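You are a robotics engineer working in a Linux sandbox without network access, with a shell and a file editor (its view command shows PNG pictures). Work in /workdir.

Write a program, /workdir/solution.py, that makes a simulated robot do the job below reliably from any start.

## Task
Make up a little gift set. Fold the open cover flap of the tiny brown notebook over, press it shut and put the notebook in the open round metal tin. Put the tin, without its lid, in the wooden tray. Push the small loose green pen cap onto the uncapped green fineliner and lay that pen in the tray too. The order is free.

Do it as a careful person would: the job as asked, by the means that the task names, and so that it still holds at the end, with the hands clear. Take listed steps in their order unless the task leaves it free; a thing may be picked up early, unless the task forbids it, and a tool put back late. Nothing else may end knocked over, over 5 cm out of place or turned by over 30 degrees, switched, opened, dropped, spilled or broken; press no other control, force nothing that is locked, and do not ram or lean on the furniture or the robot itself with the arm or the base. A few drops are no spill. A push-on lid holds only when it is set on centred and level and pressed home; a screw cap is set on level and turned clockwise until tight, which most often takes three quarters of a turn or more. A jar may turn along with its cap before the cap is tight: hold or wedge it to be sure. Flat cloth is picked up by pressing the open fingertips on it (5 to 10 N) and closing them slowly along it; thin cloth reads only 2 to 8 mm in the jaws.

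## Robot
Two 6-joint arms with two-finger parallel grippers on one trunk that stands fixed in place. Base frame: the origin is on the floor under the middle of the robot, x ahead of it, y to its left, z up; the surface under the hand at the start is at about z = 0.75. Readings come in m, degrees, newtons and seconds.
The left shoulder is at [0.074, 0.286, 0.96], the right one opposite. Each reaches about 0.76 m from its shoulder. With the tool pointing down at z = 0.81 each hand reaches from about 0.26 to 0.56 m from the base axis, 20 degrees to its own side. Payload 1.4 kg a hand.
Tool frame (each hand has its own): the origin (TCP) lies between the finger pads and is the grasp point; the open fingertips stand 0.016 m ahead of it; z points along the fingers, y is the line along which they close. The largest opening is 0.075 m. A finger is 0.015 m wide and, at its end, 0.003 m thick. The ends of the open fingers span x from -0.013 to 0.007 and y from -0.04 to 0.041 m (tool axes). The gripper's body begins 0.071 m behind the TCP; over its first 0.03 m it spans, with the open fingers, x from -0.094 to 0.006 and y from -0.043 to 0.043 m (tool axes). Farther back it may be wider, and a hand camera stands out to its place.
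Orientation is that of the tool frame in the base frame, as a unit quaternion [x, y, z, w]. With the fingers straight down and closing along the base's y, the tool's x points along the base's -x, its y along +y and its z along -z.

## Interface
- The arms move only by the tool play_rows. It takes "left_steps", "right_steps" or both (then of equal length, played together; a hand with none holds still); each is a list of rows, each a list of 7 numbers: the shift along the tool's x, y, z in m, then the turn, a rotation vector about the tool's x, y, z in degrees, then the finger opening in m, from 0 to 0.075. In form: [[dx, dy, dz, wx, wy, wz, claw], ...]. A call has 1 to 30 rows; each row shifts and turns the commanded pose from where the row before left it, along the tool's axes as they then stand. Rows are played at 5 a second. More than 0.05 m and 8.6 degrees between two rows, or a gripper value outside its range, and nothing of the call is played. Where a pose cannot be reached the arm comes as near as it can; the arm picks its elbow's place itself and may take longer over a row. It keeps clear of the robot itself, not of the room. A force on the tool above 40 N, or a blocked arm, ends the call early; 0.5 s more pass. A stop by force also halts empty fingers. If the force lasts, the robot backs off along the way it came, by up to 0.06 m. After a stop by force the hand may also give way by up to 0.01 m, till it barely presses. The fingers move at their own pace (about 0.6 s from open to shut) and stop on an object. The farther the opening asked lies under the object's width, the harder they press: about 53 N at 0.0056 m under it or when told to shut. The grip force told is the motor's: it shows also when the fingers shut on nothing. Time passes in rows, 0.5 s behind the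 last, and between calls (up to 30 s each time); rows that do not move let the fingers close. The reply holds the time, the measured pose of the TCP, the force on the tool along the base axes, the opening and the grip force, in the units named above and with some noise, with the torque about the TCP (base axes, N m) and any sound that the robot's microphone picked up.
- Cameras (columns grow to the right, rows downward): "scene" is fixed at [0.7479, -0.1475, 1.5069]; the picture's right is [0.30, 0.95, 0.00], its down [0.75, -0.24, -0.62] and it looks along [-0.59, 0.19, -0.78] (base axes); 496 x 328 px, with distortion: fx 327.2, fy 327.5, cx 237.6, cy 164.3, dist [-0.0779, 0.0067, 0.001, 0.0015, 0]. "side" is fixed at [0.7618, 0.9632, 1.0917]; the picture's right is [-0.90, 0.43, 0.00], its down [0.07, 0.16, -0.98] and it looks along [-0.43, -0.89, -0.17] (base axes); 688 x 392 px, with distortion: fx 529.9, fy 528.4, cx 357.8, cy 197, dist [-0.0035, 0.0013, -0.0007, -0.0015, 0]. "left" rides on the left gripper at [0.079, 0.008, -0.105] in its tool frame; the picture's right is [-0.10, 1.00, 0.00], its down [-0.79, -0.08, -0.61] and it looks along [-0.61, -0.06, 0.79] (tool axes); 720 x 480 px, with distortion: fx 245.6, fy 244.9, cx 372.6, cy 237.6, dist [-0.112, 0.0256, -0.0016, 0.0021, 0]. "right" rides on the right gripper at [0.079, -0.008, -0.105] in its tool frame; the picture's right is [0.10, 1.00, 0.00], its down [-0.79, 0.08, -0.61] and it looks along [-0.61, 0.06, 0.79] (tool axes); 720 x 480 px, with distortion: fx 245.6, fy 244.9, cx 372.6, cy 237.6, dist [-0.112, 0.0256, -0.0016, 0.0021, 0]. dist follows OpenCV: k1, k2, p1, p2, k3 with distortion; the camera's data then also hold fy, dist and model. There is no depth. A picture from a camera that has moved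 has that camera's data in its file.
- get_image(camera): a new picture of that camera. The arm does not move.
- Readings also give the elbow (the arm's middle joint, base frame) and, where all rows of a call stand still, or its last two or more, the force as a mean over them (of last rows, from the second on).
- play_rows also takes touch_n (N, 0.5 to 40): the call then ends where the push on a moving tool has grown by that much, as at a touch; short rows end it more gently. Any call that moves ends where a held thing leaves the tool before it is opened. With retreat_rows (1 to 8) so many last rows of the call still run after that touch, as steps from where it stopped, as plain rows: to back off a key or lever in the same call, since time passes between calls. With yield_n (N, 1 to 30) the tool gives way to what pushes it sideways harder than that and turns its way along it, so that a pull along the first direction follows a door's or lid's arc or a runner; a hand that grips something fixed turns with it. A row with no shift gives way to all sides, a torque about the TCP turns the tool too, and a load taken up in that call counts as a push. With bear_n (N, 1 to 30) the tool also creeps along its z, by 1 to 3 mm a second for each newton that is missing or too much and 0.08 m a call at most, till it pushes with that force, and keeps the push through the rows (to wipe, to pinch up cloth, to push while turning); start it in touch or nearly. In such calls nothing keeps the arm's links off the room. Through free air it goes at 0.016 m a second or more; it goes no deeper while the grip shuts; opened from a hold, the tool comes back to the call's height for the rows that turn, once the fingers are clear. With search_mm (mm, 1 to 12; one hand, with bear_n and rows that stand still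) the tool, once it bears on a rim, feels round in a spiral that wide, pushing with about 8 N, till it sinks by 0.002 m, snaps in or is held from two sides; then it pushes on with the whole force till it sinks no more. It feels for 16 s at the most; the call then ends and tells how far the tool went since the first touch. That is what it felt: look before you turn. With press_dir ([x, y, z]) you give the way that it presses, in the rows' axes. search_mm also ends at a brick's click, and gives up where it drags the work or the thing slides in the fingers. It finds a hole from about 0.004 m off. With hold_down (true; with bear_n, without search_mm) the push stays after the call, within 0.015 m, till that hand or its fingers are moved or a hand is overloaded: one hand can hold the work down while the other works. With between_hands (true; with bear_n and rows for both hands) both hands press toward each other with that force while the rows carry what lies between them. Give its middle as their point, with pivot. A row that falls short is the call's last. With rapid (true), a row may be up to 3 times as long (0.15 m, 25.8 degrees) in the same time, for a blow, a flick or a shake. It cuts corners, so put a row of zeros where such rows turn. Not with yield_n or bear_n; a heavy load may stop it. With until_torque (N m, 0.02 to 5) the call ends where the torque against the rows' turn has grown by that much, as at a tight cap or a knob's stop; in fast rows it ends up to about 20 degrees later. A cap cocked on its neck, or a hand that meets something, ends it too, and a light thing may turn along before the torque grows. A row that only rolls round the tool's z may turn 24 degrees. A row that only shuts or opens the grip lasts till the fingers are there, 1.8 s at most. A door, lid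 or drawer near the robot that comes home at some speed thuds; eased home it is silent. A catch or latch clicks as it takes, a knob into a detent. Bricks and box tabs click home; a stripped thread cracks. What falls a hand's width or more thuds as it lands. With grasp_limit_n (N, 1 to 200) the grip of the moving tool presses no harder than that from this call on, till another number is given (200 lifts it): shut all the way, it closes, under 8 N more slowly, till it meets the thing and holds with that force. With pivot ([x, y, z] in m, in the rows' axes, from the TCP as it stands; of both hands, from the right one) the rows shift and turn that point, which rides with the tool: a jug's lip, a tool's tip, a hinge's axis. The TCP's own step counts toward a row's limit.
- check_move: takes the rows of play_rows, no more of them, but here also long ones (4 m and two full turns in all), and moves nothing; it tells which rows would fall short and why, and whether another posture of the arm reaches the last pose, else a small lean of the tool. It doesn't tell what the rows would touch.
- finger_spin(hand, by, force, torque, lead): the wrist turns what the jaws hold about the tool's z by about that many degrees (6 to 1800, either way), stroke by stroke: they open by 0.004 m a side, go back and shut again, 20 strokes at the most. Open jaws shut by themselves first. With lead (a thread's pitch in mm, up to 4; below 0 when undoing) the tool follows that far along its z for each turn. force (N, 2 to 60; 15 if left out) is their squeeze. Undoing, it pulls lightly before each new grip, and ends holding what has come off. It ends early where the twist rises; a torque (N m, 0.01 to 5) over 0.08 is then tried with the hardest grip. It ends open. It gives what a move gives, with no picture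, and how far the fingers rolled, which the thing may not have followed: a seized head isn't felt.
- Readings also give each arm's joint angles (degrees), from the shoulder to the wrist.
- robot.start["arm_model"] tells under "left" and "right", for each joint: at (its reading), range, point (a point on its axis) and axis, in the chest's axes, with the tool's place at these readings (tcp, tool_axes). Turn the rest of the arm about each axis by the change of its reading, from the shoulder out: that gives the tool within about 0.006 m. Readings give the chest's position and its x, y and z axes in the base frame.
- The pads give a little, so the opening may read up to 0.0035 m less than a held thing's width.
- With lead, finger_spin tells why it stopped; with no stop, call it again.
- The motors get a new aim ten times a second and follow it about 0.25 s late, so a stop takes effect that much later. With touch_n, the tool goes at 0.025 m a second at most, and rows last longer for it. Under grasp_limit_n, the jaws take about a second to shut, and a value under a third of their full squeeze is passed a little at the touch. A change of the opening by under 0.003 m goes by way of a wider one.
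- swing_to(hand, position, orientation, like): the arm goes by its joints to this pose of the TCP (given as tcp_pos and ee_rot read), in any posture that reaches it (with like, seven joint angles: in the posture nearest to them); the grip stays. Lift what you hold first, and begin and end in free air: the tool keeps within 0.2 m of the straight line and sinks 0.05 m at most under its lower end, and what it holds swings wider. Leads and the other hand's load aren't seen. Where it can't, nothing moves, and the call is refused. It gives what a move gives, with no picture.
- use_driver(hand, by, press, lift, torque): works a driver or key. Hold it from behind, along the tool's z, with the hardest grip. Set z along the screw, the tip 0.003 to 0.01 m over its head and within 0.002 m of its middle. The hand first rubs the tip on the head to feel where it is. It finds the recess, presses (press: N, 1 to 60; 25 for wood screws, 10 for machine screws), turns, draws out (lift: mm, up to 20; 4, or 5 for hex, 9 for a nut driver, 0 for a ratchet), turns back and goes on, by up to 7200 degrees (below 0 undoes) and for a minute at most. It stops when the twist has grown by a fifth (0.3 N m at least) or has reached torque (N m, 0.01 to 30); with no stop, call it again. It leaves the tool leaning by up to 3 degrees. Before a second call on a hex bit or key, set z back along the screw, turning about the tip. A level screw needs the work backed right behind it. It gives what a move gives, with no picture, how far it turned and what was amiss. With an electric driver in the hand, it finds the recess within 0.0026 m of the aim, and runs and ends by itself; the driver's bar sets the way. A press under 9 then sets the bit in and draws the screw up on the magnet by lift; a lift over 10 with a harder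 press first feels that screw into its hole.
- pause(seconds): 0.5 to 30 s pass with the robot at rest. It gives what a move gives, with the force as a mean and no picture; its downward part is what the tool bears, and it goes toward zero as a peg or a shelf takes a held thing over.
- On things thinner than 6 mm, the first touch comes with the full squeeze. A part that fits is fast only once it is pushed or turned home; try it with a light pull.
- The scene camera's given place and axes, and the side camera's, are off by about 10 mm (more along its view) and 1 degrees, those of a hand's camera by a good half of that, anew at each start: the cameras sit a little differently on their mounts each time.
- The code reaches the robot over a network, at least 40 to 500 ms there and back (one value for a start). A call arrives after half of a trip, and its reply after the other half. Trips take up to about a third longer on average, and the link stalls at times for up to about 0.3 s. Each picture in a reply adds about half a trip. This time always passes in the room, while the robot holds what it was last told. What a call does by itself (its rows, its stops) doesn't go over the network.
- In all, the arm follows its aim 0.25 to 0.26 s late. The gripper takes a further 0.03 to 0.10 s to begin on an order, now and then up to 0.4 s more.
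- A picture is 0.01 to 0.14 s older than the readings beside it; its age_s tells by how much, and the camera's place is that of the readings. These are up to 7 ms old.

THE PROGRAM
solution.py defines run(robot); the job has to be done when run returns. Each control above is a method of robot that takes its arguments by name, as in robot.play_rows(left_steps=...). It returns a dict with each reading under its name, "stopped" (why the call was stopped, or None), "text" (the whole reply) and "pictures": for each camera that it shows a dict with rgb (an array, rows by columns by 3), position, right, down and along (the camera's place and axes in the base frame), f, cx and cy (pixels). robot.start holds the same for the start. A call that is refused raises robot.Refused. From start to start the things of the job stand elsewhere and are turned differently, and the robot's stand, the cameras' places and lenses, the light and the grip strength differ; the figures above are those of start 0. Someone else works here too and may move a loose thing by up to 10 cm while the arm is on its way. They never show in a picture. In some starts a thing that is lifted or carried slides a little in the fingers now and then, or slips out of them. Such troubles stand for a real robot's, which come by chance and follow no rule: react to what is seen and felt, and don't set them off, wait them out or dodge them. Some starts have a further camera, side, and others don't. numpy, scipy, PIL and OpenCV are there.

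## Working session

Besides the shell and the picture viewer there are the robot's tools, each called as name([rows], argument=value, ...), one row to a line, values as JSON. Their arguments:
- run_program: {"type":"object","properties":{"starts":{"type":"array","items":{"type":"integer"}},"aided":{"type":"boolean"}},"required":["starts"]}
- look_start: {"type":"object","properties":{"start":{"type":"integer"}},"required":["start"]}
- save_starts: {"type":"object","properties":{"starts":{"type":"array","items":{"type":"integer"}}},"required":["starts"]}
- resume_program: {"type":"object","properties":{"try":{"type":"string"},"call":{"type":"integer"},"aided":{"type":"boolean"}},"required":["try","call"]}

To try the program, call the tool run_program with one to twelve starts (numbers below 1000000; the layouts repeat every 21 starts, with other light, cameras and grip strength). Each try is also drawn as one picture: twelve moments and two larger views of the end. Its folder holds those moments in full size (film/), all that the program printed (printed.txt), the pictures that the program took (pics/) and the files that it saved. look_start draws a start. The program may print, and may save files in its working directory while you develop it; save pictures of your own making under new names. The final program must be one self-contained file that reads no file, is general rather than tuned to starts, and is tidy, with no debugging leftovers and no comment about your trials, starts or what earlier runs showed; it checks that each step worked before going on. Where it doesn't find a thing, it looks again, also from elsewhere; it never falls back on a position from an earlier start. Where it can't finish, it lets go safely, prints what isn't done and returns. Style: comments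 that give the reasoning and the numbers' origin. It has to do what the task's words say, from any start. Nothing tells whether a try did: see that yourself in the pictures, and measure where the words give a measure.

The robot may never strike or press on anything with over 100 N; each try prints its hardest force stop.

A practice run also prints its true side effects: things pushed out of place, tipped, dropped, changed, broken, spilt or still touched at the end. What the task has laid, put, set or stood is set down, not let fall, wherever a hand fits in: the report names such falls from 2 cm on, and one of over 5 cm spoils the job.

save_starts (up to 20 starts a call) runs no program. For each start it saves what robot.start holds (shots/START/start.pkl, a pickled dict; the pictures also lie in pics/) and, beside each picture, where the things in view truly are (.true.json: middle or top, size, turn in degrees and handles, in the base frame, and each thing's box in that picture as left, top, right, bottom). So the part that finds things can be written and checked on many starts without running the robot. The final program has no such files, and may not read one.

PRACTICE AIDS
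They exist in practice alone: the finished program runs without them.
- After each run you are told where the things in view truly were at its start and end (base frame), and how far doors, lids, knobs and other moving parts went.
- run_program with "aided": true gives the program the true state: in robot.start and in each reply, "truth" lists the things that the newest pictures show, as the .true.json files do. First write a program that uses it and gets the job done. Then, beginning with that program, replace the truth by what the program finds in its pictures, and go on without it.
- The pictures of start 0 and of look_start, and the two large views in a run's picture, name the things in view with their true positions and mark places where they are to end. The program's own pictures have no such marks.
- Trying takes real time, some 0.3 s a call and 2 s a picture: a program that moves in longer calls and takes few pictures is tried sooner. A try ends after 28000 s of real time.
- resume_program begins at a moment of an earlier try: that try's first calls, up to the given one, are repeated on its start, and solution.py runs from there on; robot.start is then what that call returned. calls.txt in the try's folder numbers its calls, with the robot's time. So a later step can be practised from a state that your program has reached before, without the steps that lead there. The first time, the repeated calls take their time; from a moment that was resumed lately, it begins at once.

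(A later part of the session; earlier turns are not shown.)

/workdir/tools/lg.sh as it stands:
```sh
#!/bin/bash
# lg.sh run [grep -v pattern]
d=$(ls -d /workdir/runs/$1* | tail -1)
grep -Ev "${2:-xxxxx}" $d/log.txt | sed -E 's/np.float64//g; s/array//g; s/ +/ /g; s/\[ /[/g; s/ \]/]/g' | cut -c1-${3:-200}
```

```bash
cd /workdir && for s in 3 11 13; do echo == $s; tools/lg.sh 019_start$s 'nudge|dq|calib|lower|~~' 170 | sed -n '/CHECKPOINT book/,$p' | head -90; done
```

```text
== 3
CHECKPOINT book call 111 t 209.7
take tin left cost 0.0 at [26.2 -26.2 15.] pitch -0.0
 spot[114] tin [247.7 38.5 764.7] yaw 0.0 sc 0.93 0.85 moved [0.9 0.3 1.2]
 spot[116] tin [247.2 38.9 764.7] yaw 0.0 sc 0.91 0.82 moved [-0.5 0.4 1.2]
[123 233.1] gripped left p [273.3 12.2 765.5] err [-0.1 -0.5 0.5] [-0. 0.1 0.] lag [1.7 -1.1 4.6] F [-0.2 0.4 2.] w 3.7 54.8
 TRUE tin [261 40 801] y94.0 t0 f0.787
 load at [246.9 40.1 801.9]
 slid [-3. -0. -1.2] [0. 0. 0.] 0.7324125252517999
put tin cost 0.0 [514.4 77.2 754.] -164.7 roll 0.0
 TRUE tin [521 73 807] y-71.0 t2 f0.792
 load at [512.6 78.4 801.7]
 slid [-4.9 -0. -1.4] [0. -0.3 0.] 0.7448420805089614
 fit[127] left tray [503.4 130.7 748.7] yaw 90.4 tilt [0. 0.] par 0.0 sc 0.96 0.36
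 spot[127] tray NOT SEEN
[130 247.4] way left p [472. 106.5 775.9] err [-0.5 0.7 -0.7] [-0. 0. 0.1] lag [2.8 -1.2 6.] F [-2.5 2.5 2.] w 3.7 54.4
 TRUE tin [512 81 779] y-71.0 t2 f0.765 tray [515 129 759] y91.0 t0 f0.75
[132 249.9] way left p [484.2 96.1 776.1] err [-1.3 3.2 -0.4] [0.3 0.4 0.] lag [0.1 2.8 3.6] F [-10. 7.8 1.1] w 3.7 54.1
 TRUE tin [526 71 780] y-71.0 t1 f0.765 tray [515 128 759] y91.0 t0 f0.75
[140 258.4] down left p [484.6 93.4 765.5] err [0.1 -0.5 -4.1] [0. -0.1 0.] lag [-0.2 -2.8 10.9] F [-2.7 1.4 3.] w 3.7 54.2
 TRUE tin [526 69 770] y-71.0 t2 f0.755
 fit[145] left tray [504.7 126.1 749.4] yaw 90.6 tilt [0. 0.] par 0.0 sc 0.99 0.64
 spot[145] tray [504.7 126.1 758.4] yaw 90.6 sc 0.99 0.64 moved [0.5 -6. -0.6]
 spot[145] tin [514.8 71.6 765.7] yaw 0.0 sc 0.92 0.82 moved [-1.8 -3.1 -1.8]
 TRUE notebook [533 66 764] y156.0 t5 f0.759 cover -0.0 charm -61.1 tin [526 69 768] y-71.0 t0 f0.755 tray [516 124 759] y91.0 t0 f0.75
CHECKPOINT tin call 145 t 264.6
station cost 0.24 [340. -60. 790.] -150.0
take pen right cost 0.03 at [-40. 0. -4.6] pitch -0.0
 fit[148] right pen [210.2 133.1 753.7] yaw 179.6 tilt [0. 0.] par 0.0 sc 0.93 0.99
 spot[148] pen [261. 132.8 753.7] yaw 179.6 sc 0.93 0.99 moved [0.9 -1.2 -0.9]
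 fit[150] right pen [210. 132.8 754.1] yaw 179.7 tilt [0. 0.] par 0.0 sc 0.93 1.0
 spot[150] pen [260.8 132.5 754.1] yaw 179.7 sc 0.93 1.00 moved [-0.2 -0.3 -0.5]
[159 289.8] gripped right p [250.5 132.1 751.3] err [0.5 -0.5 1.3] [-0.2 -0.1 0.1] lag [2.4 1.9 13.8] F [2. 2.4 4.] w 8.3 53.9
 TRUE pen [270 130 791] y-90.0 t90 f0.786
 load at [260.5 132.8 793.6]
 fit[161] right pen [40.7 0.2 -5.3] yaw -0.0 tilt [-1.4 0.] par 0.0 sc 0.95 0.95
 slid [0.2 0.2 0.5]
take cap left cost 0.5 at [17. 0. -5.] pitch -0.0
 fit[164] left cap [335.3 198.9 755.2] yaw -135.4 tilt [0. -0.5] par 0.0 sc 0.93 1.0
 spot[164] cap [329.8 193.4 755.9] yaw -135.4 sc 0.93 1.00 moved [0.7 -1.1 0.2]
 fit[166] left cap [335.5 199.7 756.2] yaw -134.9 tilt [-0. -2.5] par 0.0 sc 0.93 0.99
 spot[166] cap [330. 194.2 756.9] yaw -134.9 sc 0.93 0.99 moved [0.3 0.8 1.2]
[174 315.3] gripped left p [321. 190.4 751.7] err [-2.5 2.7 1.7] [0.8 0.3 0.2] lag [-0.6 1.4 6.9] F [-1.2 0.8 6.4] w 9.2 53.8
 TRUE cap [340 196 802] y-44.0 t92 f0.794
 load at [328.1 197.1 796.1]
 fit[176] left cap [19.6 -1.1 -7.7] yaw -179.9 tilt [-1.5 7.1] par 0.0 sc 0.75 0.91
 slid [2.7 -1. -2.9]
 call 177 play_rows t 320.6 {'left hand out of reach, approached as far as the arm can': "row 10 (row 10: the arm would meet the robot's body; short by 0.004 m and 1.0 de
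Traceback (most recent call last):
 File "solution.py", line 1686, in run
 job.cap_pen(); DEV_state(rig,'cap',desk)
 File "solution.py", line 1516, in cap_pen
 left.move(place @ pose([FIRST_GAP + 0.02, -0.05, 0]) @ CAP_LEAN @ left.grasp, 0.1)
 File "solution.py", line 816, in move
 return self.play(self.path(goal, speed), rest, **options)
 File "solution.py", line 813, in play
 return self.rig.play({self: rows}, **options)
 File "solution.py", line 903, in play
 raise Trouble(f"the move ended early ({reason})")
<run_path>.Trouble: the move ended early (left hand out of reach, approached as far as the arm can)

== 11
CHECKPOINT book call 110 t 186.8
take tin left cost 1.44 at [0. -37. 15.] pitch 30.0
 spot[113] tin [411.9 -42.6 764.2] yaw 0.0 sc 0.77 1.00 moved [1.7 0.9 0.8]
 spot[115] tin [412.8 -41.9 764.4] yaw 0.0 sc 0.75 0.86 moved [0.9 0.7 0.9]
[121 206.3] gripped left p [413.5 -77.6 765.4] err [0.7 1.3 0.4] [0.2 0. 0.2] lag [0.1 -0.4 4.] F [-1.5 1.9 0.6] w 3.3 59.9
 TRUE tin [411 -38 799] y-50.0 t1 f0.785
 load at [411.1 -39.1 799.9]
 slid [1.1 0. -3.1] [0. 0.6 0.] 0.5581823984781901
put tin cost 0.0 [628. 164.8 754.] -52.6 roll 0.0
 TRUE tin [625 171 805] y-103.0 t1 f0.791
 load at [625.9 164. 801.3]
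 slid [0.6 0. -2.4] [0. 0. 0.] 0.5969837675703332
 fit[125] left tray [615.2 110.4 747.6] yaw 67.6 tilt [0. 0.] par 0.0 sc 0.95 0.58
 spot[125] tray [615.2 110.4 756.6] yaw 67.6 sc 0.95 0.58 moved [-0.8 0.2 -2.4]
[128 218.4] way left p [601.4 128.7 776.2] err [-2.1 -0.1 -0.1] [0.1 0.4 -0.2] lag [1. -1.1 7.9] F [0.5 0.1 1.4] w 3.3 60.2
 TRUE tin [630 158 778] y-103.0 t1 f0.764 tray [618 114 759] y-112.0 t0 f0.75
[130 220.4] way left p [594.5 144.2 772.4] err [-2. -1.6 -3.9] [-0.2 0.6 0.] lag [-3.2 -1.5 -9.2] F [6.9 -1.4 -2.1] w 3.3 59.7
 TRUE tin [623 174 773] y-103.0 t0 f0.759 tray [614 118 759] y-110.0 t0 f0.75
[135 224.7] down left p [599.8 145.2 767.2] err [2.8 0.7 -2.2] [-0.1 -0.4 -0.1] lag [1.2 -2.3 10.] F [-0.8 0.1 3.] w 3.3 60.0
 TRUE tin [628 174 769] y-104.0 t1 f0.755
 fit[140] left tray [611.5 116.5 748.1] yaw 69.4 tilt [0. 0.] par 0.0 sc 0.96 0.54
 spot[140] tray [611.5 116.5 757.1] yaw 69.4 sc 0.96 0.54 moved [-3.7 6.1 -1.9]
 spot[140] tin [626. 168.3 766.6] yaw 0.0 sc 0.77 1.00 moved [-2.8 0.1 -0.9]
 TRUE notebook [630 179 762] y-138.0 t0 f0.759 cover -0.0 charm 49.1 tin [628 174 768] y-104.0 t0 f0.755 tray [614 120 759] y-110.0 t0 f0.75
CHECKPOINT tin call 140 t 230.1
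detour pen inf 0.8381715586693896
take pen left cost 0.84 at [-50. 0. -3.4] pitch 10.0
 fit[142] left pen [370.7 78.4 754.] yaw 179.4 tilt [0. 0.] par 0.0 sc 0.92 1.0
 spot[142] pen [421.5 77.9 754.] yaw 179.4 sc 0.92 1.00 moved [1.3 0.3 -0.6]
 fit[144] left pen [370.2 79. 754.2] yaw 179.5 tilt [0. 0.] par 0.0 sc 0.94 1.0
 spot[144] pen [421. 78.5 754.2] yaw 179.5 sc 0.94 1.00 moved [-0.5 0.6 -0.4]
[152 245.4] gripped left p [420.2 79.3 754.1] err [0. 0.8 2.9] [0.2 -0.1 0.1] lag [1.8 -0.6 11.] F [-2.2 1.4 4.1] w 8.1 60.0
 TRUE pen [418 82 789] y-90.0 t90 f0.784
 load at [420.4 79.6 793.1]
 fit[154] left pen [49.1 -0. -11.8] yaw -0.0 tilt [-11.1 0.] par 0.0 sc 0.94 1.0
 slid [0.6 -0. 1.2]
put pen cost 0.68 [414.6 64. 754.6] 120.0 roll 0.0
 TRUE pen [441 28 792] y-149.0 t90 f0.787
 load at [440.4 20.7 794.4]
 fit[156] left pen [49.3 -0.1 -12.9] yaw -0.1 tilt [-11.7 0.] par 0.0 sc 0.89 0.94
 slid [0.9 -0.1 0.6]
[166 259.9] down left p [441. 19.4 753.7] err [1.4 -1.2 2.5] [-0.3 -0.3 0.1] lag [4.2 -3.1 11.3] F [1.5 -1.4 2.7] w 8.1 60.0
 TRUE pen [443 25 755] y-149.0 t90 f0.75
station cost 4.58 [440. -180. 790.] -160.0
take pen right cost 0.06 at [-40. 0. -4.6] pitch -0.0
 fit[173] right pen [414.3 63.5 755.1] yaw 120.4 tilt [0. 0.] par 0.0 sc 0.93 1.0
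 spot[173] pen [439.9 19.7 755.1] yaw 120.4 sc 0.93 1.00 moved [-1.5 0.9 0.5]
 fit[175] right pen [414. 63.6 755.6] yaw 120.4 tilt [0. 0.] par 0.0 sc 0.93 1.0
 spot[175] pen [439.7 19.8 755.6] yaw 120.4 sc 0.93 1.00 moved [-0.2 0.1 1.]
[182 284.1] gripped right p [430.8 27.3 752.6] err [-3.5 -1.8 2.6] [0.2 1. 0.1] lag [-2.4 0.8 10.5] F [0.5 0.6 2.8] w 8.1 59.7
 TRUE pen [437 21 789] y-149.0 t90 f0.783
 load at [434.6 16.7 792.4]
 fit[184] right pen [39.5 -0.2 -4.9] yaw 0.0 tilt [-0.5 -0.] par 0.0 sc 0.9 0.9
 slid [-0.3 -0.2 0.2]
take cap left cost 1.19 at [17. 0. -5.] pitch -0.0
 fit[187] left cap [493.1 143.6 754.9] yaw -135.5 tilt [-0. 0.1] par 0.0 sc 0.92 1.0
 spot[187] cap [487.6 138.2 755.6] yaw -135.5 sc 0.92 1.00 moved [-0.5 -0.3 -0.1]
 fit[189] left cap [493.3 143.5 755.8] yaw -134.9 tilt [-0. -2.4] par 0.0 sc 0.93 0.99
 spot[189] cap [487.8 138. 756.5] yaw -134.9 sc 0.93 0.99 moved [0.2 -0.2 0.8]
[198 308.5] gripped left p [487.6 128.8 752.1] err [6.3 -2.6 2.1] [-0.4 -1.5 0.1] lag [5.6 -2.5 11.8] F [-0.8 0.2 3.7] w 9.2 59.5
 TRUE cap [495 139 792] y-43.0 t90 f0.784
 load at [491.1 134.3 794.7]
 fit[200] left cap [17.4 -0.1 -5.1] yaw 179.6 tilt [1.7 1.9] par 0.0 sc 0.85 0.76
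 slid [3. 0. 0.1]
 fit[205] left pen [440.9 -179.3 788.5] yaw -159.5 tilt [-2. -29.7] par 0.0 sc 0.85 0.25
 fit[205] right pen [441. -180.8 789.5] yaw -160.0 tilt [0.1 -29.8] par 0.0 sc 0.91 0.79
 fit[205] left cap [405.3 -192.9 791.1] yaw -159.1 tilt [-1.5 33.] par 0.0 sc 0.83 0.71
 fit[205] right cap [405.9 -195.5 793.6] yaw -161.3 tilt [0.7 40.4] par 0.0 sc 0.93 0.37
[205] measured [38.7 -0.6 2.9] [-0.5 0.8] FL [3.5 -10. 1.9] lead [-0.1 -0.4 -7.] [-1.6 -2.7 -1.5] pen [-1.3 0. -2.1]
 fit[215] left pen [440.5 -179.3 789.4] yaw -159.1 tilt [-2.4 -29.7] par 0.0 sc 0.85 0.25
 fit[215] right pen [441.2 -181.2 790.6] yaw -159.7 tilt [0.6 -29.8] par 0.0 sc 0.9 0.81
 fit[215] left cap [405.4 -190.6 784.9] yaw -160.0 tilt [-1.5 34.4] par 0.0 sc 0.88 0.66
 fit[215] right cap [406.9 -192.2 787.2] yaw -161.1 tilt [-0.5 41.7] par 0.0 sc 0.94 0.37
[215] measured [36.9 0.4 -3.9] [0. -0.5] FL [-0.5 -0.7 -2.] lead [0.3 3.2 7.1] [-1.7 -2.5 -1.4] pen [-1.2 0.1 -1.3]
 fit[225] left pen [440.3 -179.3 788.8] yaw -159.5 tilt [-1.7 -29.7] par 0.0 sc 0.86 0.25
 fit[225] right pen [440.9 -180.4 789.5] yaw -160.0 tilt [0.2 -29.8] par 0.0 sc 0.92 0.8
 fit[225] left cap [406.4 -191.3 788.2] yaw -159.6 tilt [-1.7 34.2] par 0.0 sc 0.86 0.67
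 fit[225] right cap [407.6 -193.3 790.2] yaw -161.4 tilt [-0.1 44.5] par 0.0 sc 0.92 0.37
[225] measured [36.2 0.2 -0.4] [-0.3 -0.1] FL [-0.6 0.9 -0.4] lead [0.8 1.5 0.7] [-1.7 -2.3 -1.4] pen [-0.9 -0.2 -1.6]
[226] slide [34.8 -0.5 0.4] [-0.1 0.] FL [0.5 -1.2 0.3] lead [-2.5 0.8 -1.3] [-1.7 -2.2 -1.3] pen [-1. -0.3 -1.7]
[227] slide [31.6 0.1 2.7] [0.1 -0.2] FL [-0.6 2.9 0.3] lead [-1.2 -0.5 -3.9] [-1.7 -2.2 -1.3] pen [-1. -0.3 -1.7]
[228] slide [29.4 -0.9 0.9] [0.3 0.] FL [1.2 -4.6 0.2] lead [-1.2 0.2 -4.7] [-1.7 -2.2 -1.3] pen [-1. -0.3 -1.7]
[229] slide [27.1 0.2 2.8] [-0.1 -0.1] FL [2. -6.3 2.2] lead [-1.3 -1.3 -6.8] [-1.7 -2.2 -1.3] pen [-1. -0.3 -1.7]
[230] slide [23.9 0.1 2.3] [-0. -0.2] FL [0.5 1.5 1.] lead [-0.2 -3.3 -9.6] [-1.7 -2.2 -1.3] pen [-1. -0.3 -1.7]
[231] slide [21.4 -0.4 -0.6] [0.3 0.] FL [1.6 -5.4 1.3] lead [-0.3 -1.7 -8.] [-1.8 -2.1 -1.3] pen [-0.9 -0.3 -1.7]
[232] slide [19. -0.3 -0.9] [-0.5 0.3] FL [0.5 1.9 0.4] lead [-0.4 -1.1 -7.6] [-1.8 -2. -1.3] pen [-0.9 -0.3 -1.7]
[233] slide [16.9 0.7 -1.5] [-0.4 0.] FL [2.5 -7.6 1.] lead [-1.6 -1.2 -6.1] [-1.8 -2. -1.3] pen [-0.9 -0.3 -1.7]
[234] slide [14.3 0.1 -1.1] [0. -0.] FL [-0.6 1.9 -0.6] lead [-2.5 0.5 -1.] [-1.8 -2. -1.3] pen [-0.9 -0.3 -1.7]
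[235] slide [11.9 -0.4 0.3] [0.1 -0.1] FL [0.4 2.1 0.1] lead [-2.4 0.6 -1.6] [-1.7 -2.1 -1.2] pen [-1. -0.3 -1.8]
[236] slide [9.7 -0.7 -0.3] [0.1 0.1] FL [2.5 -7.5 0.8] lead [-2.6 1.3 -1.6] [-1.7 -2.1 -1.2] pen [-1. -0.3 -1.8]
== 13
CHECKPOINT book call 107 t 173.7
take tin left cost 0.0 at [18.5 -32. 15.] pitch -0.0
 spot[110] tin [266.6 -49.4 765.5] yaw 0.0 sc 0.77 0.83 moved [-0.5 2.6 2.]
 spot[112] tin [266.7 -49.2 765.6] yaw 0.0 sc 0.75 0.79 moved [0.1 0.1 2.1]
[118 191.8] gripped left p [285.4 -79.5 763.7] err [0.3 1.7 -1.3] [0.4 0.1 0.2] lag [0.7 0.6 2.7] F [-1.3 2.4 0.5] w 4.5 56.2
 TRUE tin [258 -45 802] y-137.0 t1 f0.787
 load at [266.3 -47.9 802.]
 slid [-4.8 0. -1.8] [-0. -0.9 -0.] 0.7294280681204288
put tin cost 0.0 [510.7 113.3 754.] -137.2 roll 0.0
 TRUE tin [499 129 804] y86.0 t1 f0.79
 load at [508.6 112.9 801.]
 slid [-5.7 0. -1.4] [-0. -1.4 -0.] 0.7477171877597241
 fit[123] left tray [499.8 58.1 751.6] yaw 87.8 tilt [0. 0.] par 0.0 sc 0.99 0.41
 spot[123] tray [499.8 58.1 760.6] yaw 87.8 sc 0.99 0.41 moved [1.2 -0.7 1.6]
[128 207.1] way left p [464.2 113.4 774.6] err [-1.6 0.5 -0.1] [0.1 0. 0.1] lag [2. -0.7 6.] F [-0.7 -0.1 1.3] w 4.2 55.7
 TRUE tin [491 119 777] y86.0 t1 f0.763 tray [492 70 759] y-91.0 t0 f0.75
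[130 209.0] way left p [476.5 124.2 773.] err [-2.8 -1.2 -1.7] [0.2 0.2 0.1] lag [-1.7 -1.7 2.] F [-7.1 1.6 0.4] w 4.2 56.1
 TRUE tin [503 130 776] y86.0 t1 f0.762 tray [494 75 759] y-92.0 t0 f0.75
[136 213.9] down left p [477.9 124.9 765.6] err [-0.4 0.5 -2.1] [-0. 0.2 -0.1] lag [0.1 0.9 11.] F [-5.5 2.7 3.7] w 4.2 56.1
 TRUE tin [504 131 769] y86.0 t1 f0.755
 fit[141] left tray [502. 65.5 750.7] yaw 87.1 tilt [0. 0.] par 0.0 sc 0.98 0.76
 spot[141] tray [502. 65.5 759.7] yaw 87.1 sc 0.98 0.76 moved [2.2 7.5 0.7]
 spot[141] tin [514.4 119.8 766.9] yaw 0.0 sc 0.78 0.86 moved [0.9 4.8 -0.6]
 TRUE notebook [508 136 763] y-170.0 t6 f0.759 cover -0.0 charm -40.8 tin [504 131 768] y86.0 t0 f0.755 tray [494 77 759] y-92.0 t0 f0.75
CHECKPOINT tin call 141 t 220.9
detour pen inf 0.510158944060499
take pen right cost 0.51 at [-50. 0. -4.6] pitch -10.0
 fit[144] right pen [178.4 73.9 756.9] yaw 178.8 tilt [0. 0.] par 0.0 sc 0.89 0.94
 spot[144] pen [229.2 72.8 756.9] yaw 178.8 sc 0.89 0.94 moved [-0.8 -3.1 2.3]
 fit[146] right pen [178.3 74.1 757.4] yaw 178.9 tilt [0. 0.] par 0.0 sc 0.93 0.9
 spot[146] pen [229.1 73.1 757.4] yaw 178.9 sc 0.93 0.90 moved [-0.1 0.3 2.8]
[153 241.3] gripped right p [229.5 75.2 754.9] err [1.2 2. 4.9] [0.3 0.1 0.2] lag [3.5 5.1 10.1] F [1. 0.6 4.1] w 8.3 56.1
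 TRUE pen [221 85 788] y-90.0 t90 f0.783
 load at [229.9 77.5 793.8]
 fit[155] right pen [51.2 0.2 4.6] yaw 0.5 tilt [8.1 0.1] par 0.0 sc 0.9 0.83
 slid [-0.2 -0.2 1.8]
put pen cost 0.35 [285.4 16. 754.6] -60.0 roll 0.0
 TRUE pen [254 66 786] y30.0 t89 f0.781
 load at [259.4 61.3 791.9]
 fit[157] right pen [50.9 0.3 4.6] yaw 0.7 tilt [8.7 0.1] par 0.0 sc 0.9 0.89
 slid [-0.5 -0.3 1.4]
 call 159 play_rows t 249.8 {'right hand out of reach, approached as far as the arm can': "row 1 (row 1: the arm would meet the robot's body; short by 0.017 m and 2.0 deg
Traceback (most recent call last):
 File "solution.py", line 1686, in run
 job.cap_pen(); DEV_state(rig,'cap',desk)
 File "solution.py", line 1510, in cap_pen
 self.make_reachable(kind, ways[kind])
 File "solution.py", line 1428, in make_reachable
 self.put(self.take(kind, lambda: detours), lambda: places)
 File "solution.py", line 1406, in put
 File "solution.py", line 813, in play
 return self.rig.play({self: rows}, **options)
 File "solution.py", line 903, in play
 raise Trouble(f"the move ended early ({reason})")
<run_path>.Trouble: the move ended early (right hand out of reach, approached as far as the arm can)
```

```bash
cd /workdir && tools/lg.sh 019_start11 'nudge|dq|calib|lower|~~' 400 | sed -n '/^\[237\]/,$p' | cut -c1-330; grep -h "out of reach" runs/019_start3/log.txt runs/019_start13/log.txt | cut -c1-600; tail -3 runs/019_start3/calls.txt | cut -c1-400; grep -n "nudge" runs/019_start13/log.txt | tail -2
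```

```text
[237] slide [8.3 -0.7 -0.6] [-0.1 0.1] FL [2.8 -5.6 1.] lead [-3.2 2.2 -1.5] [-1.3 -2. -1.3] pen [-1.4 -0.4 -1.7]
[238] slide [7. -0.3 0.2] [-0.1 0.2] FL [1.5 -0.2 -0.1] lead [-4.1 2.2 -1.8] [-1.1 -2.1 -1.2] pen [-1.5 -0.3 -1.8]
[239] slide [4.9 -0.4 -0.3] [-0.2 0.3] FL [2.9 -7.5 0.] lead [-4.3 2.5 -1.5] [-0.9 -2.2 -1.1] pen [-1.7 -0.1 -2.]
[240] slide [4.2 -0.6 -0.4] [-0.2 0.3] FL [2.2 -5.3 0.3] lead [-6. 3.2 -1.6] [-0.8 -2.3 -1.1] pen [-1.8 -0.1 -2.]
[241] slide [2.3 -0.3 -0.7] [0.1 0.2] FL [5.9 -12.7 2.3] lead [-5.9 3.6 -0.9] [-0.4 -2.3 -1.] pen [-2.2 -0.1 -2.2]
[242] push [1. 0.6 0.2] [-0.5 0.] FL [2.5 -5.8 0.2] lead [-7.7 4.5 1.3] [3. -3. 0.8] pen [-0.7 -1.4 -2.5]
[243] push [0.3 0.3 0.4] [-1. 0.4] FL [4.3 -10.8 1.1] lead [-11.3 4.4 2.8] [5.2 -2.5 2.] pen [0.9 -0.5 -2.2]
[244] push [-0.3 -0.5 -0.2] [-0.9 1.2] FL [5. -9.7 0.5] lead [-14.4 5.1 3.7] [8. -3. 2.7] pen [0.6 0. -1.6]
[245] push [-0.5 0.4 -0.1] [-0.4 0.5] FL [5.1 -8.4 -0.2] lead [-17.9 4.5 4.9] [10.7 -3.4 3.] pen [0.6 0.3 -1.2]
[246] push [-1. 0.2 -0.9] [-0.8 1.2] FL [6.4 -13.1 1.5] lead [-19.1 3.7 2.2] [15.5 -3.8 -1.2] pen [-1.5 1.5 3.3]
[247] push [-1.1 -0.1 0.] [-0.3 0.7] FL [3.8 -1.2 1.5] lead [-21.3 2.2 -0.1] [19.7 -4.4 -4.] pen [-1.2 1.7 2.9]
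[248] push [-2.1 0.9 0.3] [-1. 0.6] FL [7.6 -4.4 1.1] lead [-27.4 2.1 3.5] [19.2 -5.8 -0.5] pen [3.5 -0.3 -2.9]
[249] push [-2.1 0. -0.4] [-0.6 0.6] FL [8.3 -8.9 0.1] lead [-31.8 2.2 5.2] [21.2 -5.2 0.6] pen [1.9 0.2 -2.]
[250] push [-2.5 -0.3 -0.7] [-0.6 1.] FL [8.4 -8.2 0.7] lead [-36.4 2.2 6.6] [22.9 -5.2 1.4] pen [2. 0.9 -1.5]
[251] push [-2.9 0.8 0.2] [-0.6 0.8] FL [7.6 -6.3 0.4] lead [-37.9 0.5 6.2] [27.3 -6.4 0.1] pen [-0.8 1.2 0.3]
[252] push [-3.1 -0.2 -0.1] [-0.9 1.] FL [5.2 0. -0.2] lead [-40.8 0.5 5.8] [30.9 -6.8 -0.8] pen [-0.5 0.6 0.4]
[253] push [-3.5 0.2 0.1] [-0.5 0.7] FL [5.5 -0.5 -0.5] lead [-44.6 0.5 7.] [33.1 -6.9 0.1] pen [0.9 0.1 -1.1]
[254] push [-3.7 0.1 -1.] [-0.9 0.8] FL [10.2 -8.4 1.1] lead [-47.5 0.2 6.2] [36.6 -7.4 -2.] pen [-0.1 0.9 1.3]
[255] push [-3.9 0.7 -0.4] [-0.5 0.8] FL [10.2 -7.6 -0.3] lead [-52.5 1.1 8.4] [37.9 -6.3 -0.5] pen [1.9 -1.1 -1.4]
[256] push [-4.7 0. 0.] [-0.6 0.8] FL [11.7 -8.5 0.4] lead [-56.9 2.4 10.1] [39.3 -5.3 1.2] pen [2.3 -1.3 -2.2]
[257] push [-5.2 0.4 -0.1] [-0.9 1.] FL [12.4 -11.1 0.4] lead [-58.7 1.7 10.6] [43.6 -5.9 0.9] pen [-0.6 0.3 -0.9]
[258] push [-5.8 0.3 -1.2] [-0.6 0.9] FL [14.8 -11.4 0.2] lead [-62.3 2. 12.9] [45.9 -6.1 1.8] pen [0.7 0.3 -1.4]
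[259] push [-6.2 0.3 0.6] [-0.7 0.4] FL [12.8 -10.3 0.1] lead [-65.2 0.7 12.2] [49.1 -6.8 1.1] pen [0.1 0.9 -0.1]
[260] push [-6.6 0.2 -0.4] [-1. 0.9] FL [13.4 -9.1 -0.3] lead [-70.8 1.9 13.6] [49.7 -5.8 2.2] pen [2.6 -0.7 -1.2]
[261] push [-7.3 0.3 -0.3] [-0.8 0.9] FL [13.1 -8.6 -0.7] lead [-75.7 2.4 14.9] [50.7 -5.4 3.1] pen [2.8 -0.5 -1.4]
[262] push [-7.9 1.2 0.1] [-0.7 1.] FL [13.5 -6. 1.2] lead [-79.8 2.7 15.8] [52.5 -6.1 3.5] pen [1.9 -1.3 -1.]
[263] push [-8.1 -0.4 -0.4] [-0.2 0.9] FL [13.8 -7.1 -0.8] lead [-82.1 3.1 17.3] [56.7 -5.5 4.2] pen [-0.4 0. -1.6]
[264] push [-8.5 0.1 -0.3] [-0.9 1.2] FL [15.8 -10.9 0.3] lead [-84.3 2.9 17.8] [60.8 -6.2 4.1] pen [-0.9 0.6 -0.8]
[265] push [-8.1 0.9 -0.] [-0.8 0.9] FL [12.1 -3.9 0.1] lead [-87.8 3. 18.6] [64.2 -6.9 4.1] pen [-0.5 -0.4 -0.7]
 call 266 play_rows t 373.6 {'left hand out of reach, approached as far as the arm can': 'row 1 (row 1: the arm is stretched; short by 0.003 m and 1.0 degrees)'}
Traceback (most recent call last):
 File "solution.py", line 1686, in run
 job.cap_pen(); DEV_state(rig,'cap',desk)
 File "solution.py", line 1554, in cap_pen
 File "solution.py", line 903, in play
 raise Trouble(f"the move ended early ({reason})")
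<run_path>.Trouble: the move ended early (left hand out of reach, approached as far as the arm can)

   call 177 play_rows t 320.6 {'left hand out of reach, approached as far as the arm can': "row 10 (row 10: the arm would meet the robot's body; short by 0.004 m and 1.0 degrees)"}
<run_path>.Trouble: the move ended early (left hand out of reach, approached as far as the arm can)
   call 159 play_rows t 249.8 {'right hand out of reach, approached as far as the arm can': "row 1 (row 1: the arm would meet the robot's body; short by 0.017 m and 2.0 degrees)"}
<run_path>.Trouble: the move ended early (right hand out of reach, approached as far as the arm can)
175 317.0 s play_rows
176 317.4 s get_image
177 320.6 s play_rows
140:[158 248.9] nudge right p [260.9  60.4 790.2] err [1.  0.1 0.2] [-0.  -0.3  0.1] lag [-0.1  0.2 -5.8] F [ 2.1  9.2 -2.5] w 8.3 56.0
155:    self.play([self.nudged(at_height(goal, height - step), moving)])
```

View /workdir/runs/019_start3/film.png

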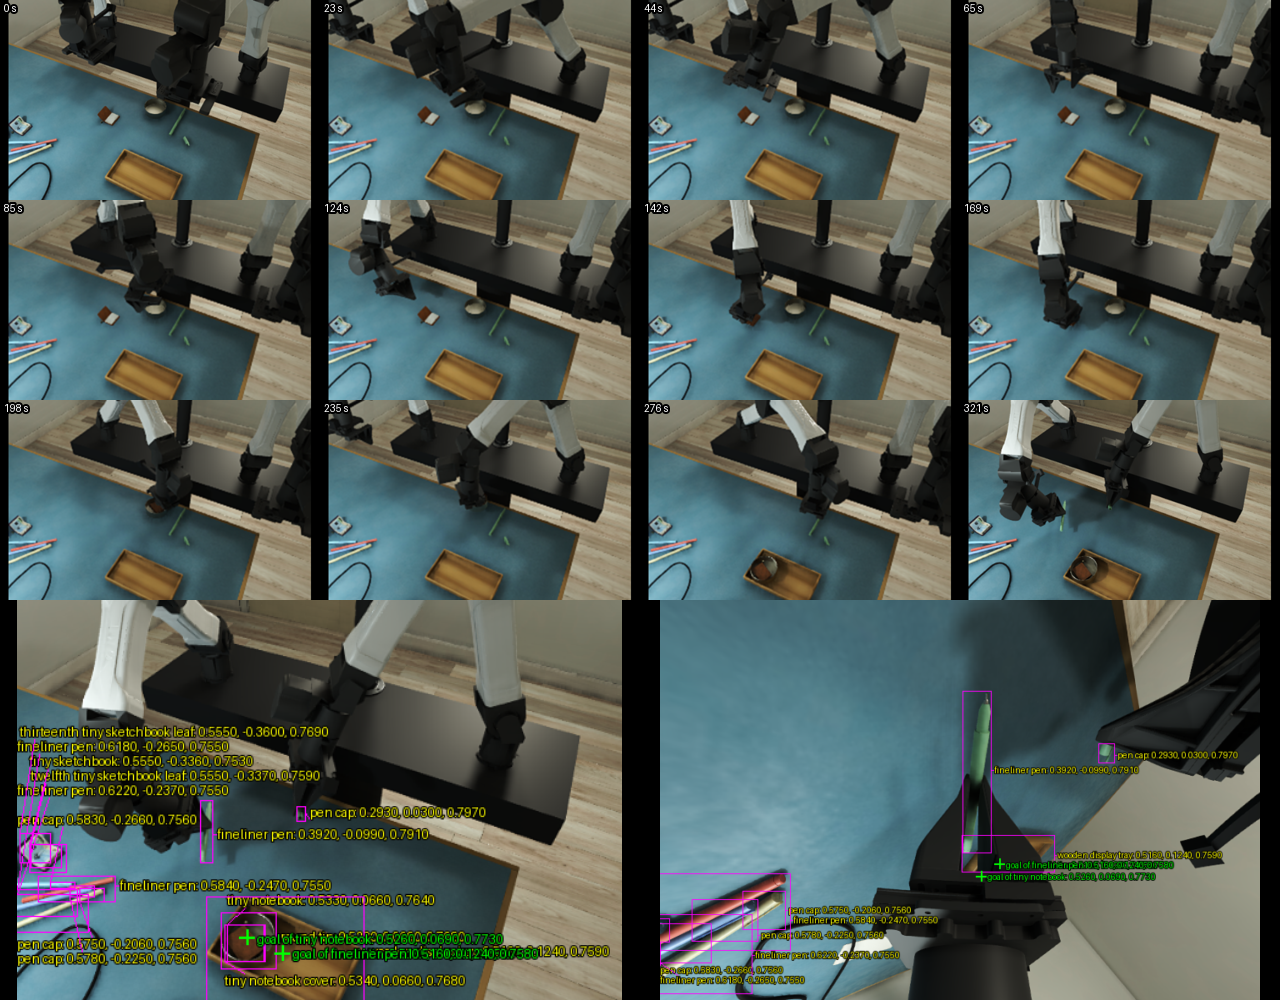

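View /workdir/runs/019_start13/film.png

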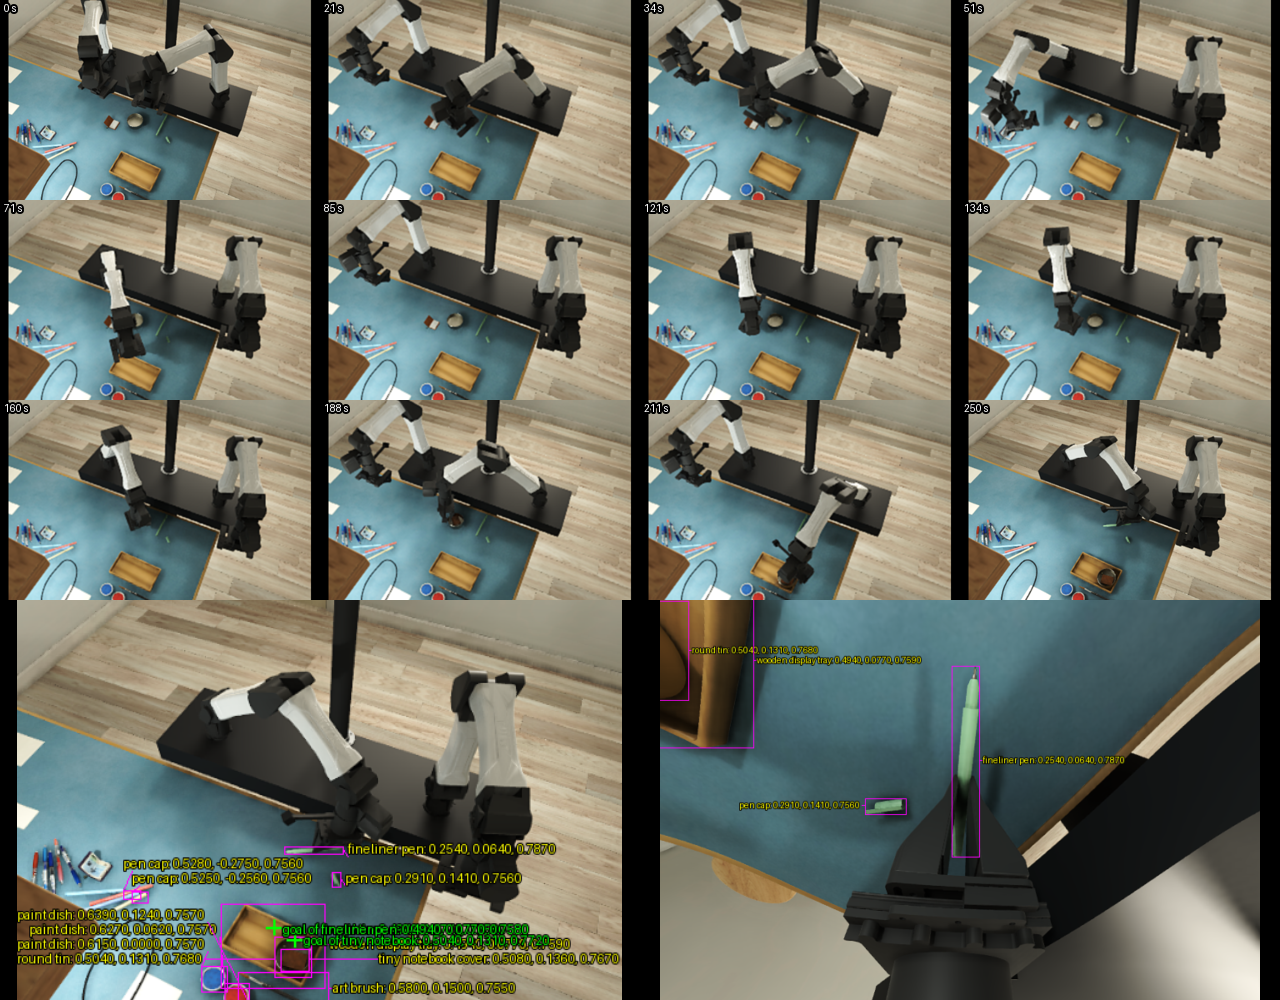

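View /workdir/runs/019_start11/film.png

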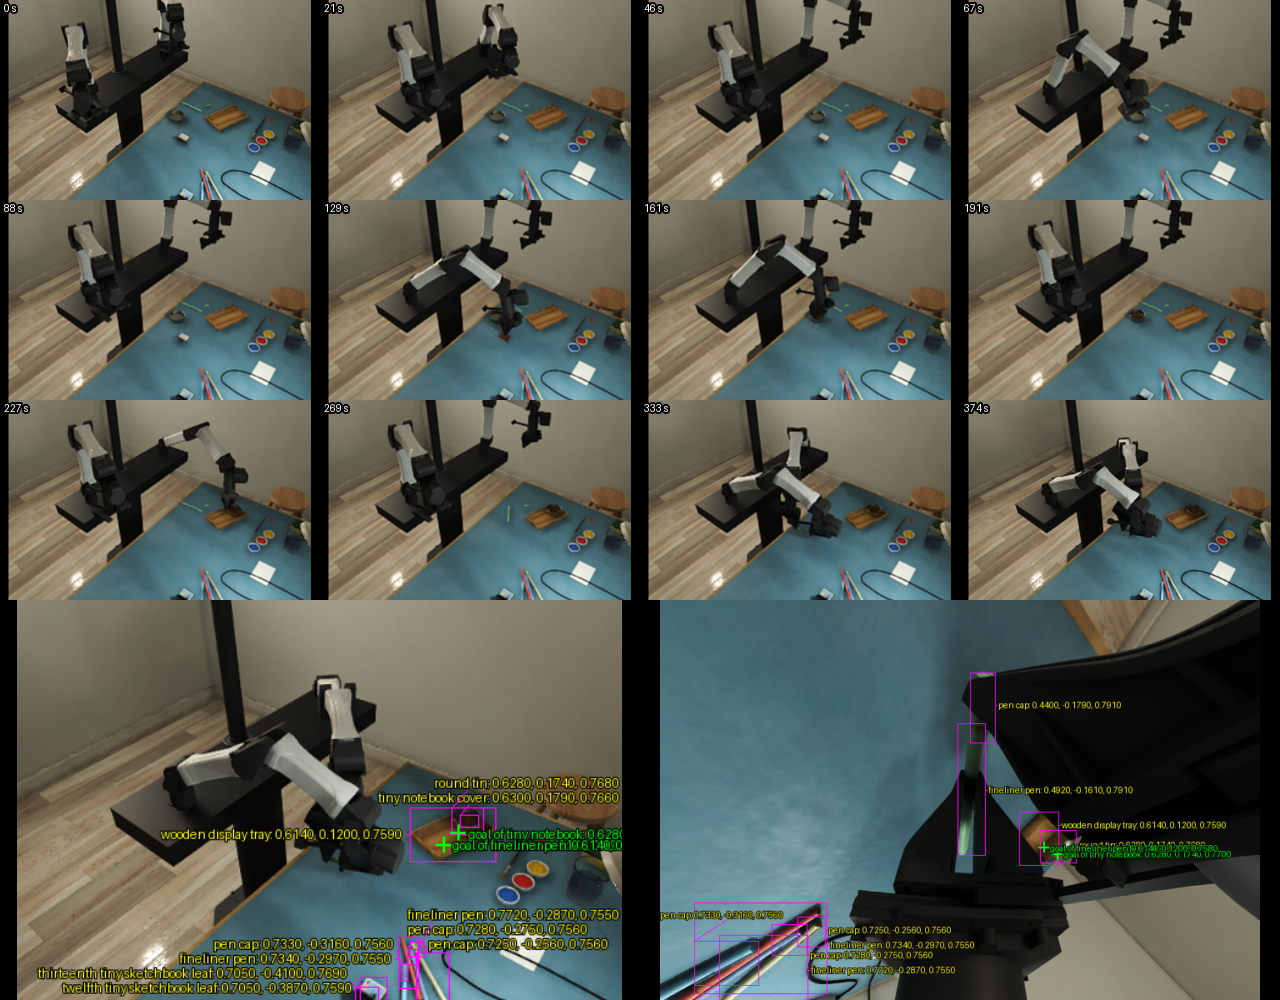

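```bash
cd /workdir && grep -l "snap" runs/*/log.txt runs/*/printed.txt; for f in $(grep -l "snap" runs/*/log.txt); do echo $f; grep -B7 -A2 "snap" $f | sed -E 's/np.float64//g; s/array//g; s/ +/ /g; s/\[ /[/g; s/ \]/]/g' | cut -c1-220 | head -24; done
```

```text
runs/014_start7/log.txt
runs/014_start7/log.txt
139 step [-2.9 1.3 0.9] [-1.4 0.8] FL [7.4 3.1 -2.] FR [-4.5 -2.1 -0.4] lead [-35.1 -7.7 7.6] [41.3 0.2 -0.7] pen [2.5 0.5 0.1]
140 step [-2.5 1.5 1.] [-1.2 1.2] FL [8.8 3. -2.8] FR [-12.2 -0.6 0.6] lead [-38.6 -9.1 7.9] [44. 0.1 -0.8] pen [2.2 0.2 -0.4]
 TRUE fineliner pen {'centre': [0.397, 0.041, 0.794], 'yaw': -47.0, 'tilt': 91, 'foot_top_z': [0.786, 0.802]}
 TRUE pen cap {'centre': [0.354, 0.003, 0.793], 'yaw': -47.0, 'tilt': 89, 'foot_top_z': [0.786, 0.8]}
DIST 57.4
 fit[142] right capped pen [365.3 -2.9 794.3] yaw -141.5 tilt [-2.2 39.] par -0.4 sc 0.9 0.61
142 step [-2.3 1.1 1.1] [-1.4 1.2] FL [9.2 -0.9 -1.2] FR [-1. -2.6 0.7] lead [-42.2 -10. 7.9] [46.8 0.1 -0.7] pen [1.8 -0. -0.7]
 call 143 play_rows t 143.7 {'heard': 'snap'}
143 step [-3.7 1.3 1.] [-1.4 1.2] FL [9.6 -1.8 0.2] FR [-10.4 -0.1 0.] lead [-43.7 -12.4 7.4] [50.3 0. -1.8] pen [0.9 1.2 0.2]
144 step [-4.3 1.6 1.4] [-1.1 1.3] FL [9. 4.1 -0.7] FR [-7.9 -1.5 -0.1] lead [-46. -14. 7.1] [54. -0.1 -2.1] pen [1.2 0.2 -0.3]
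```

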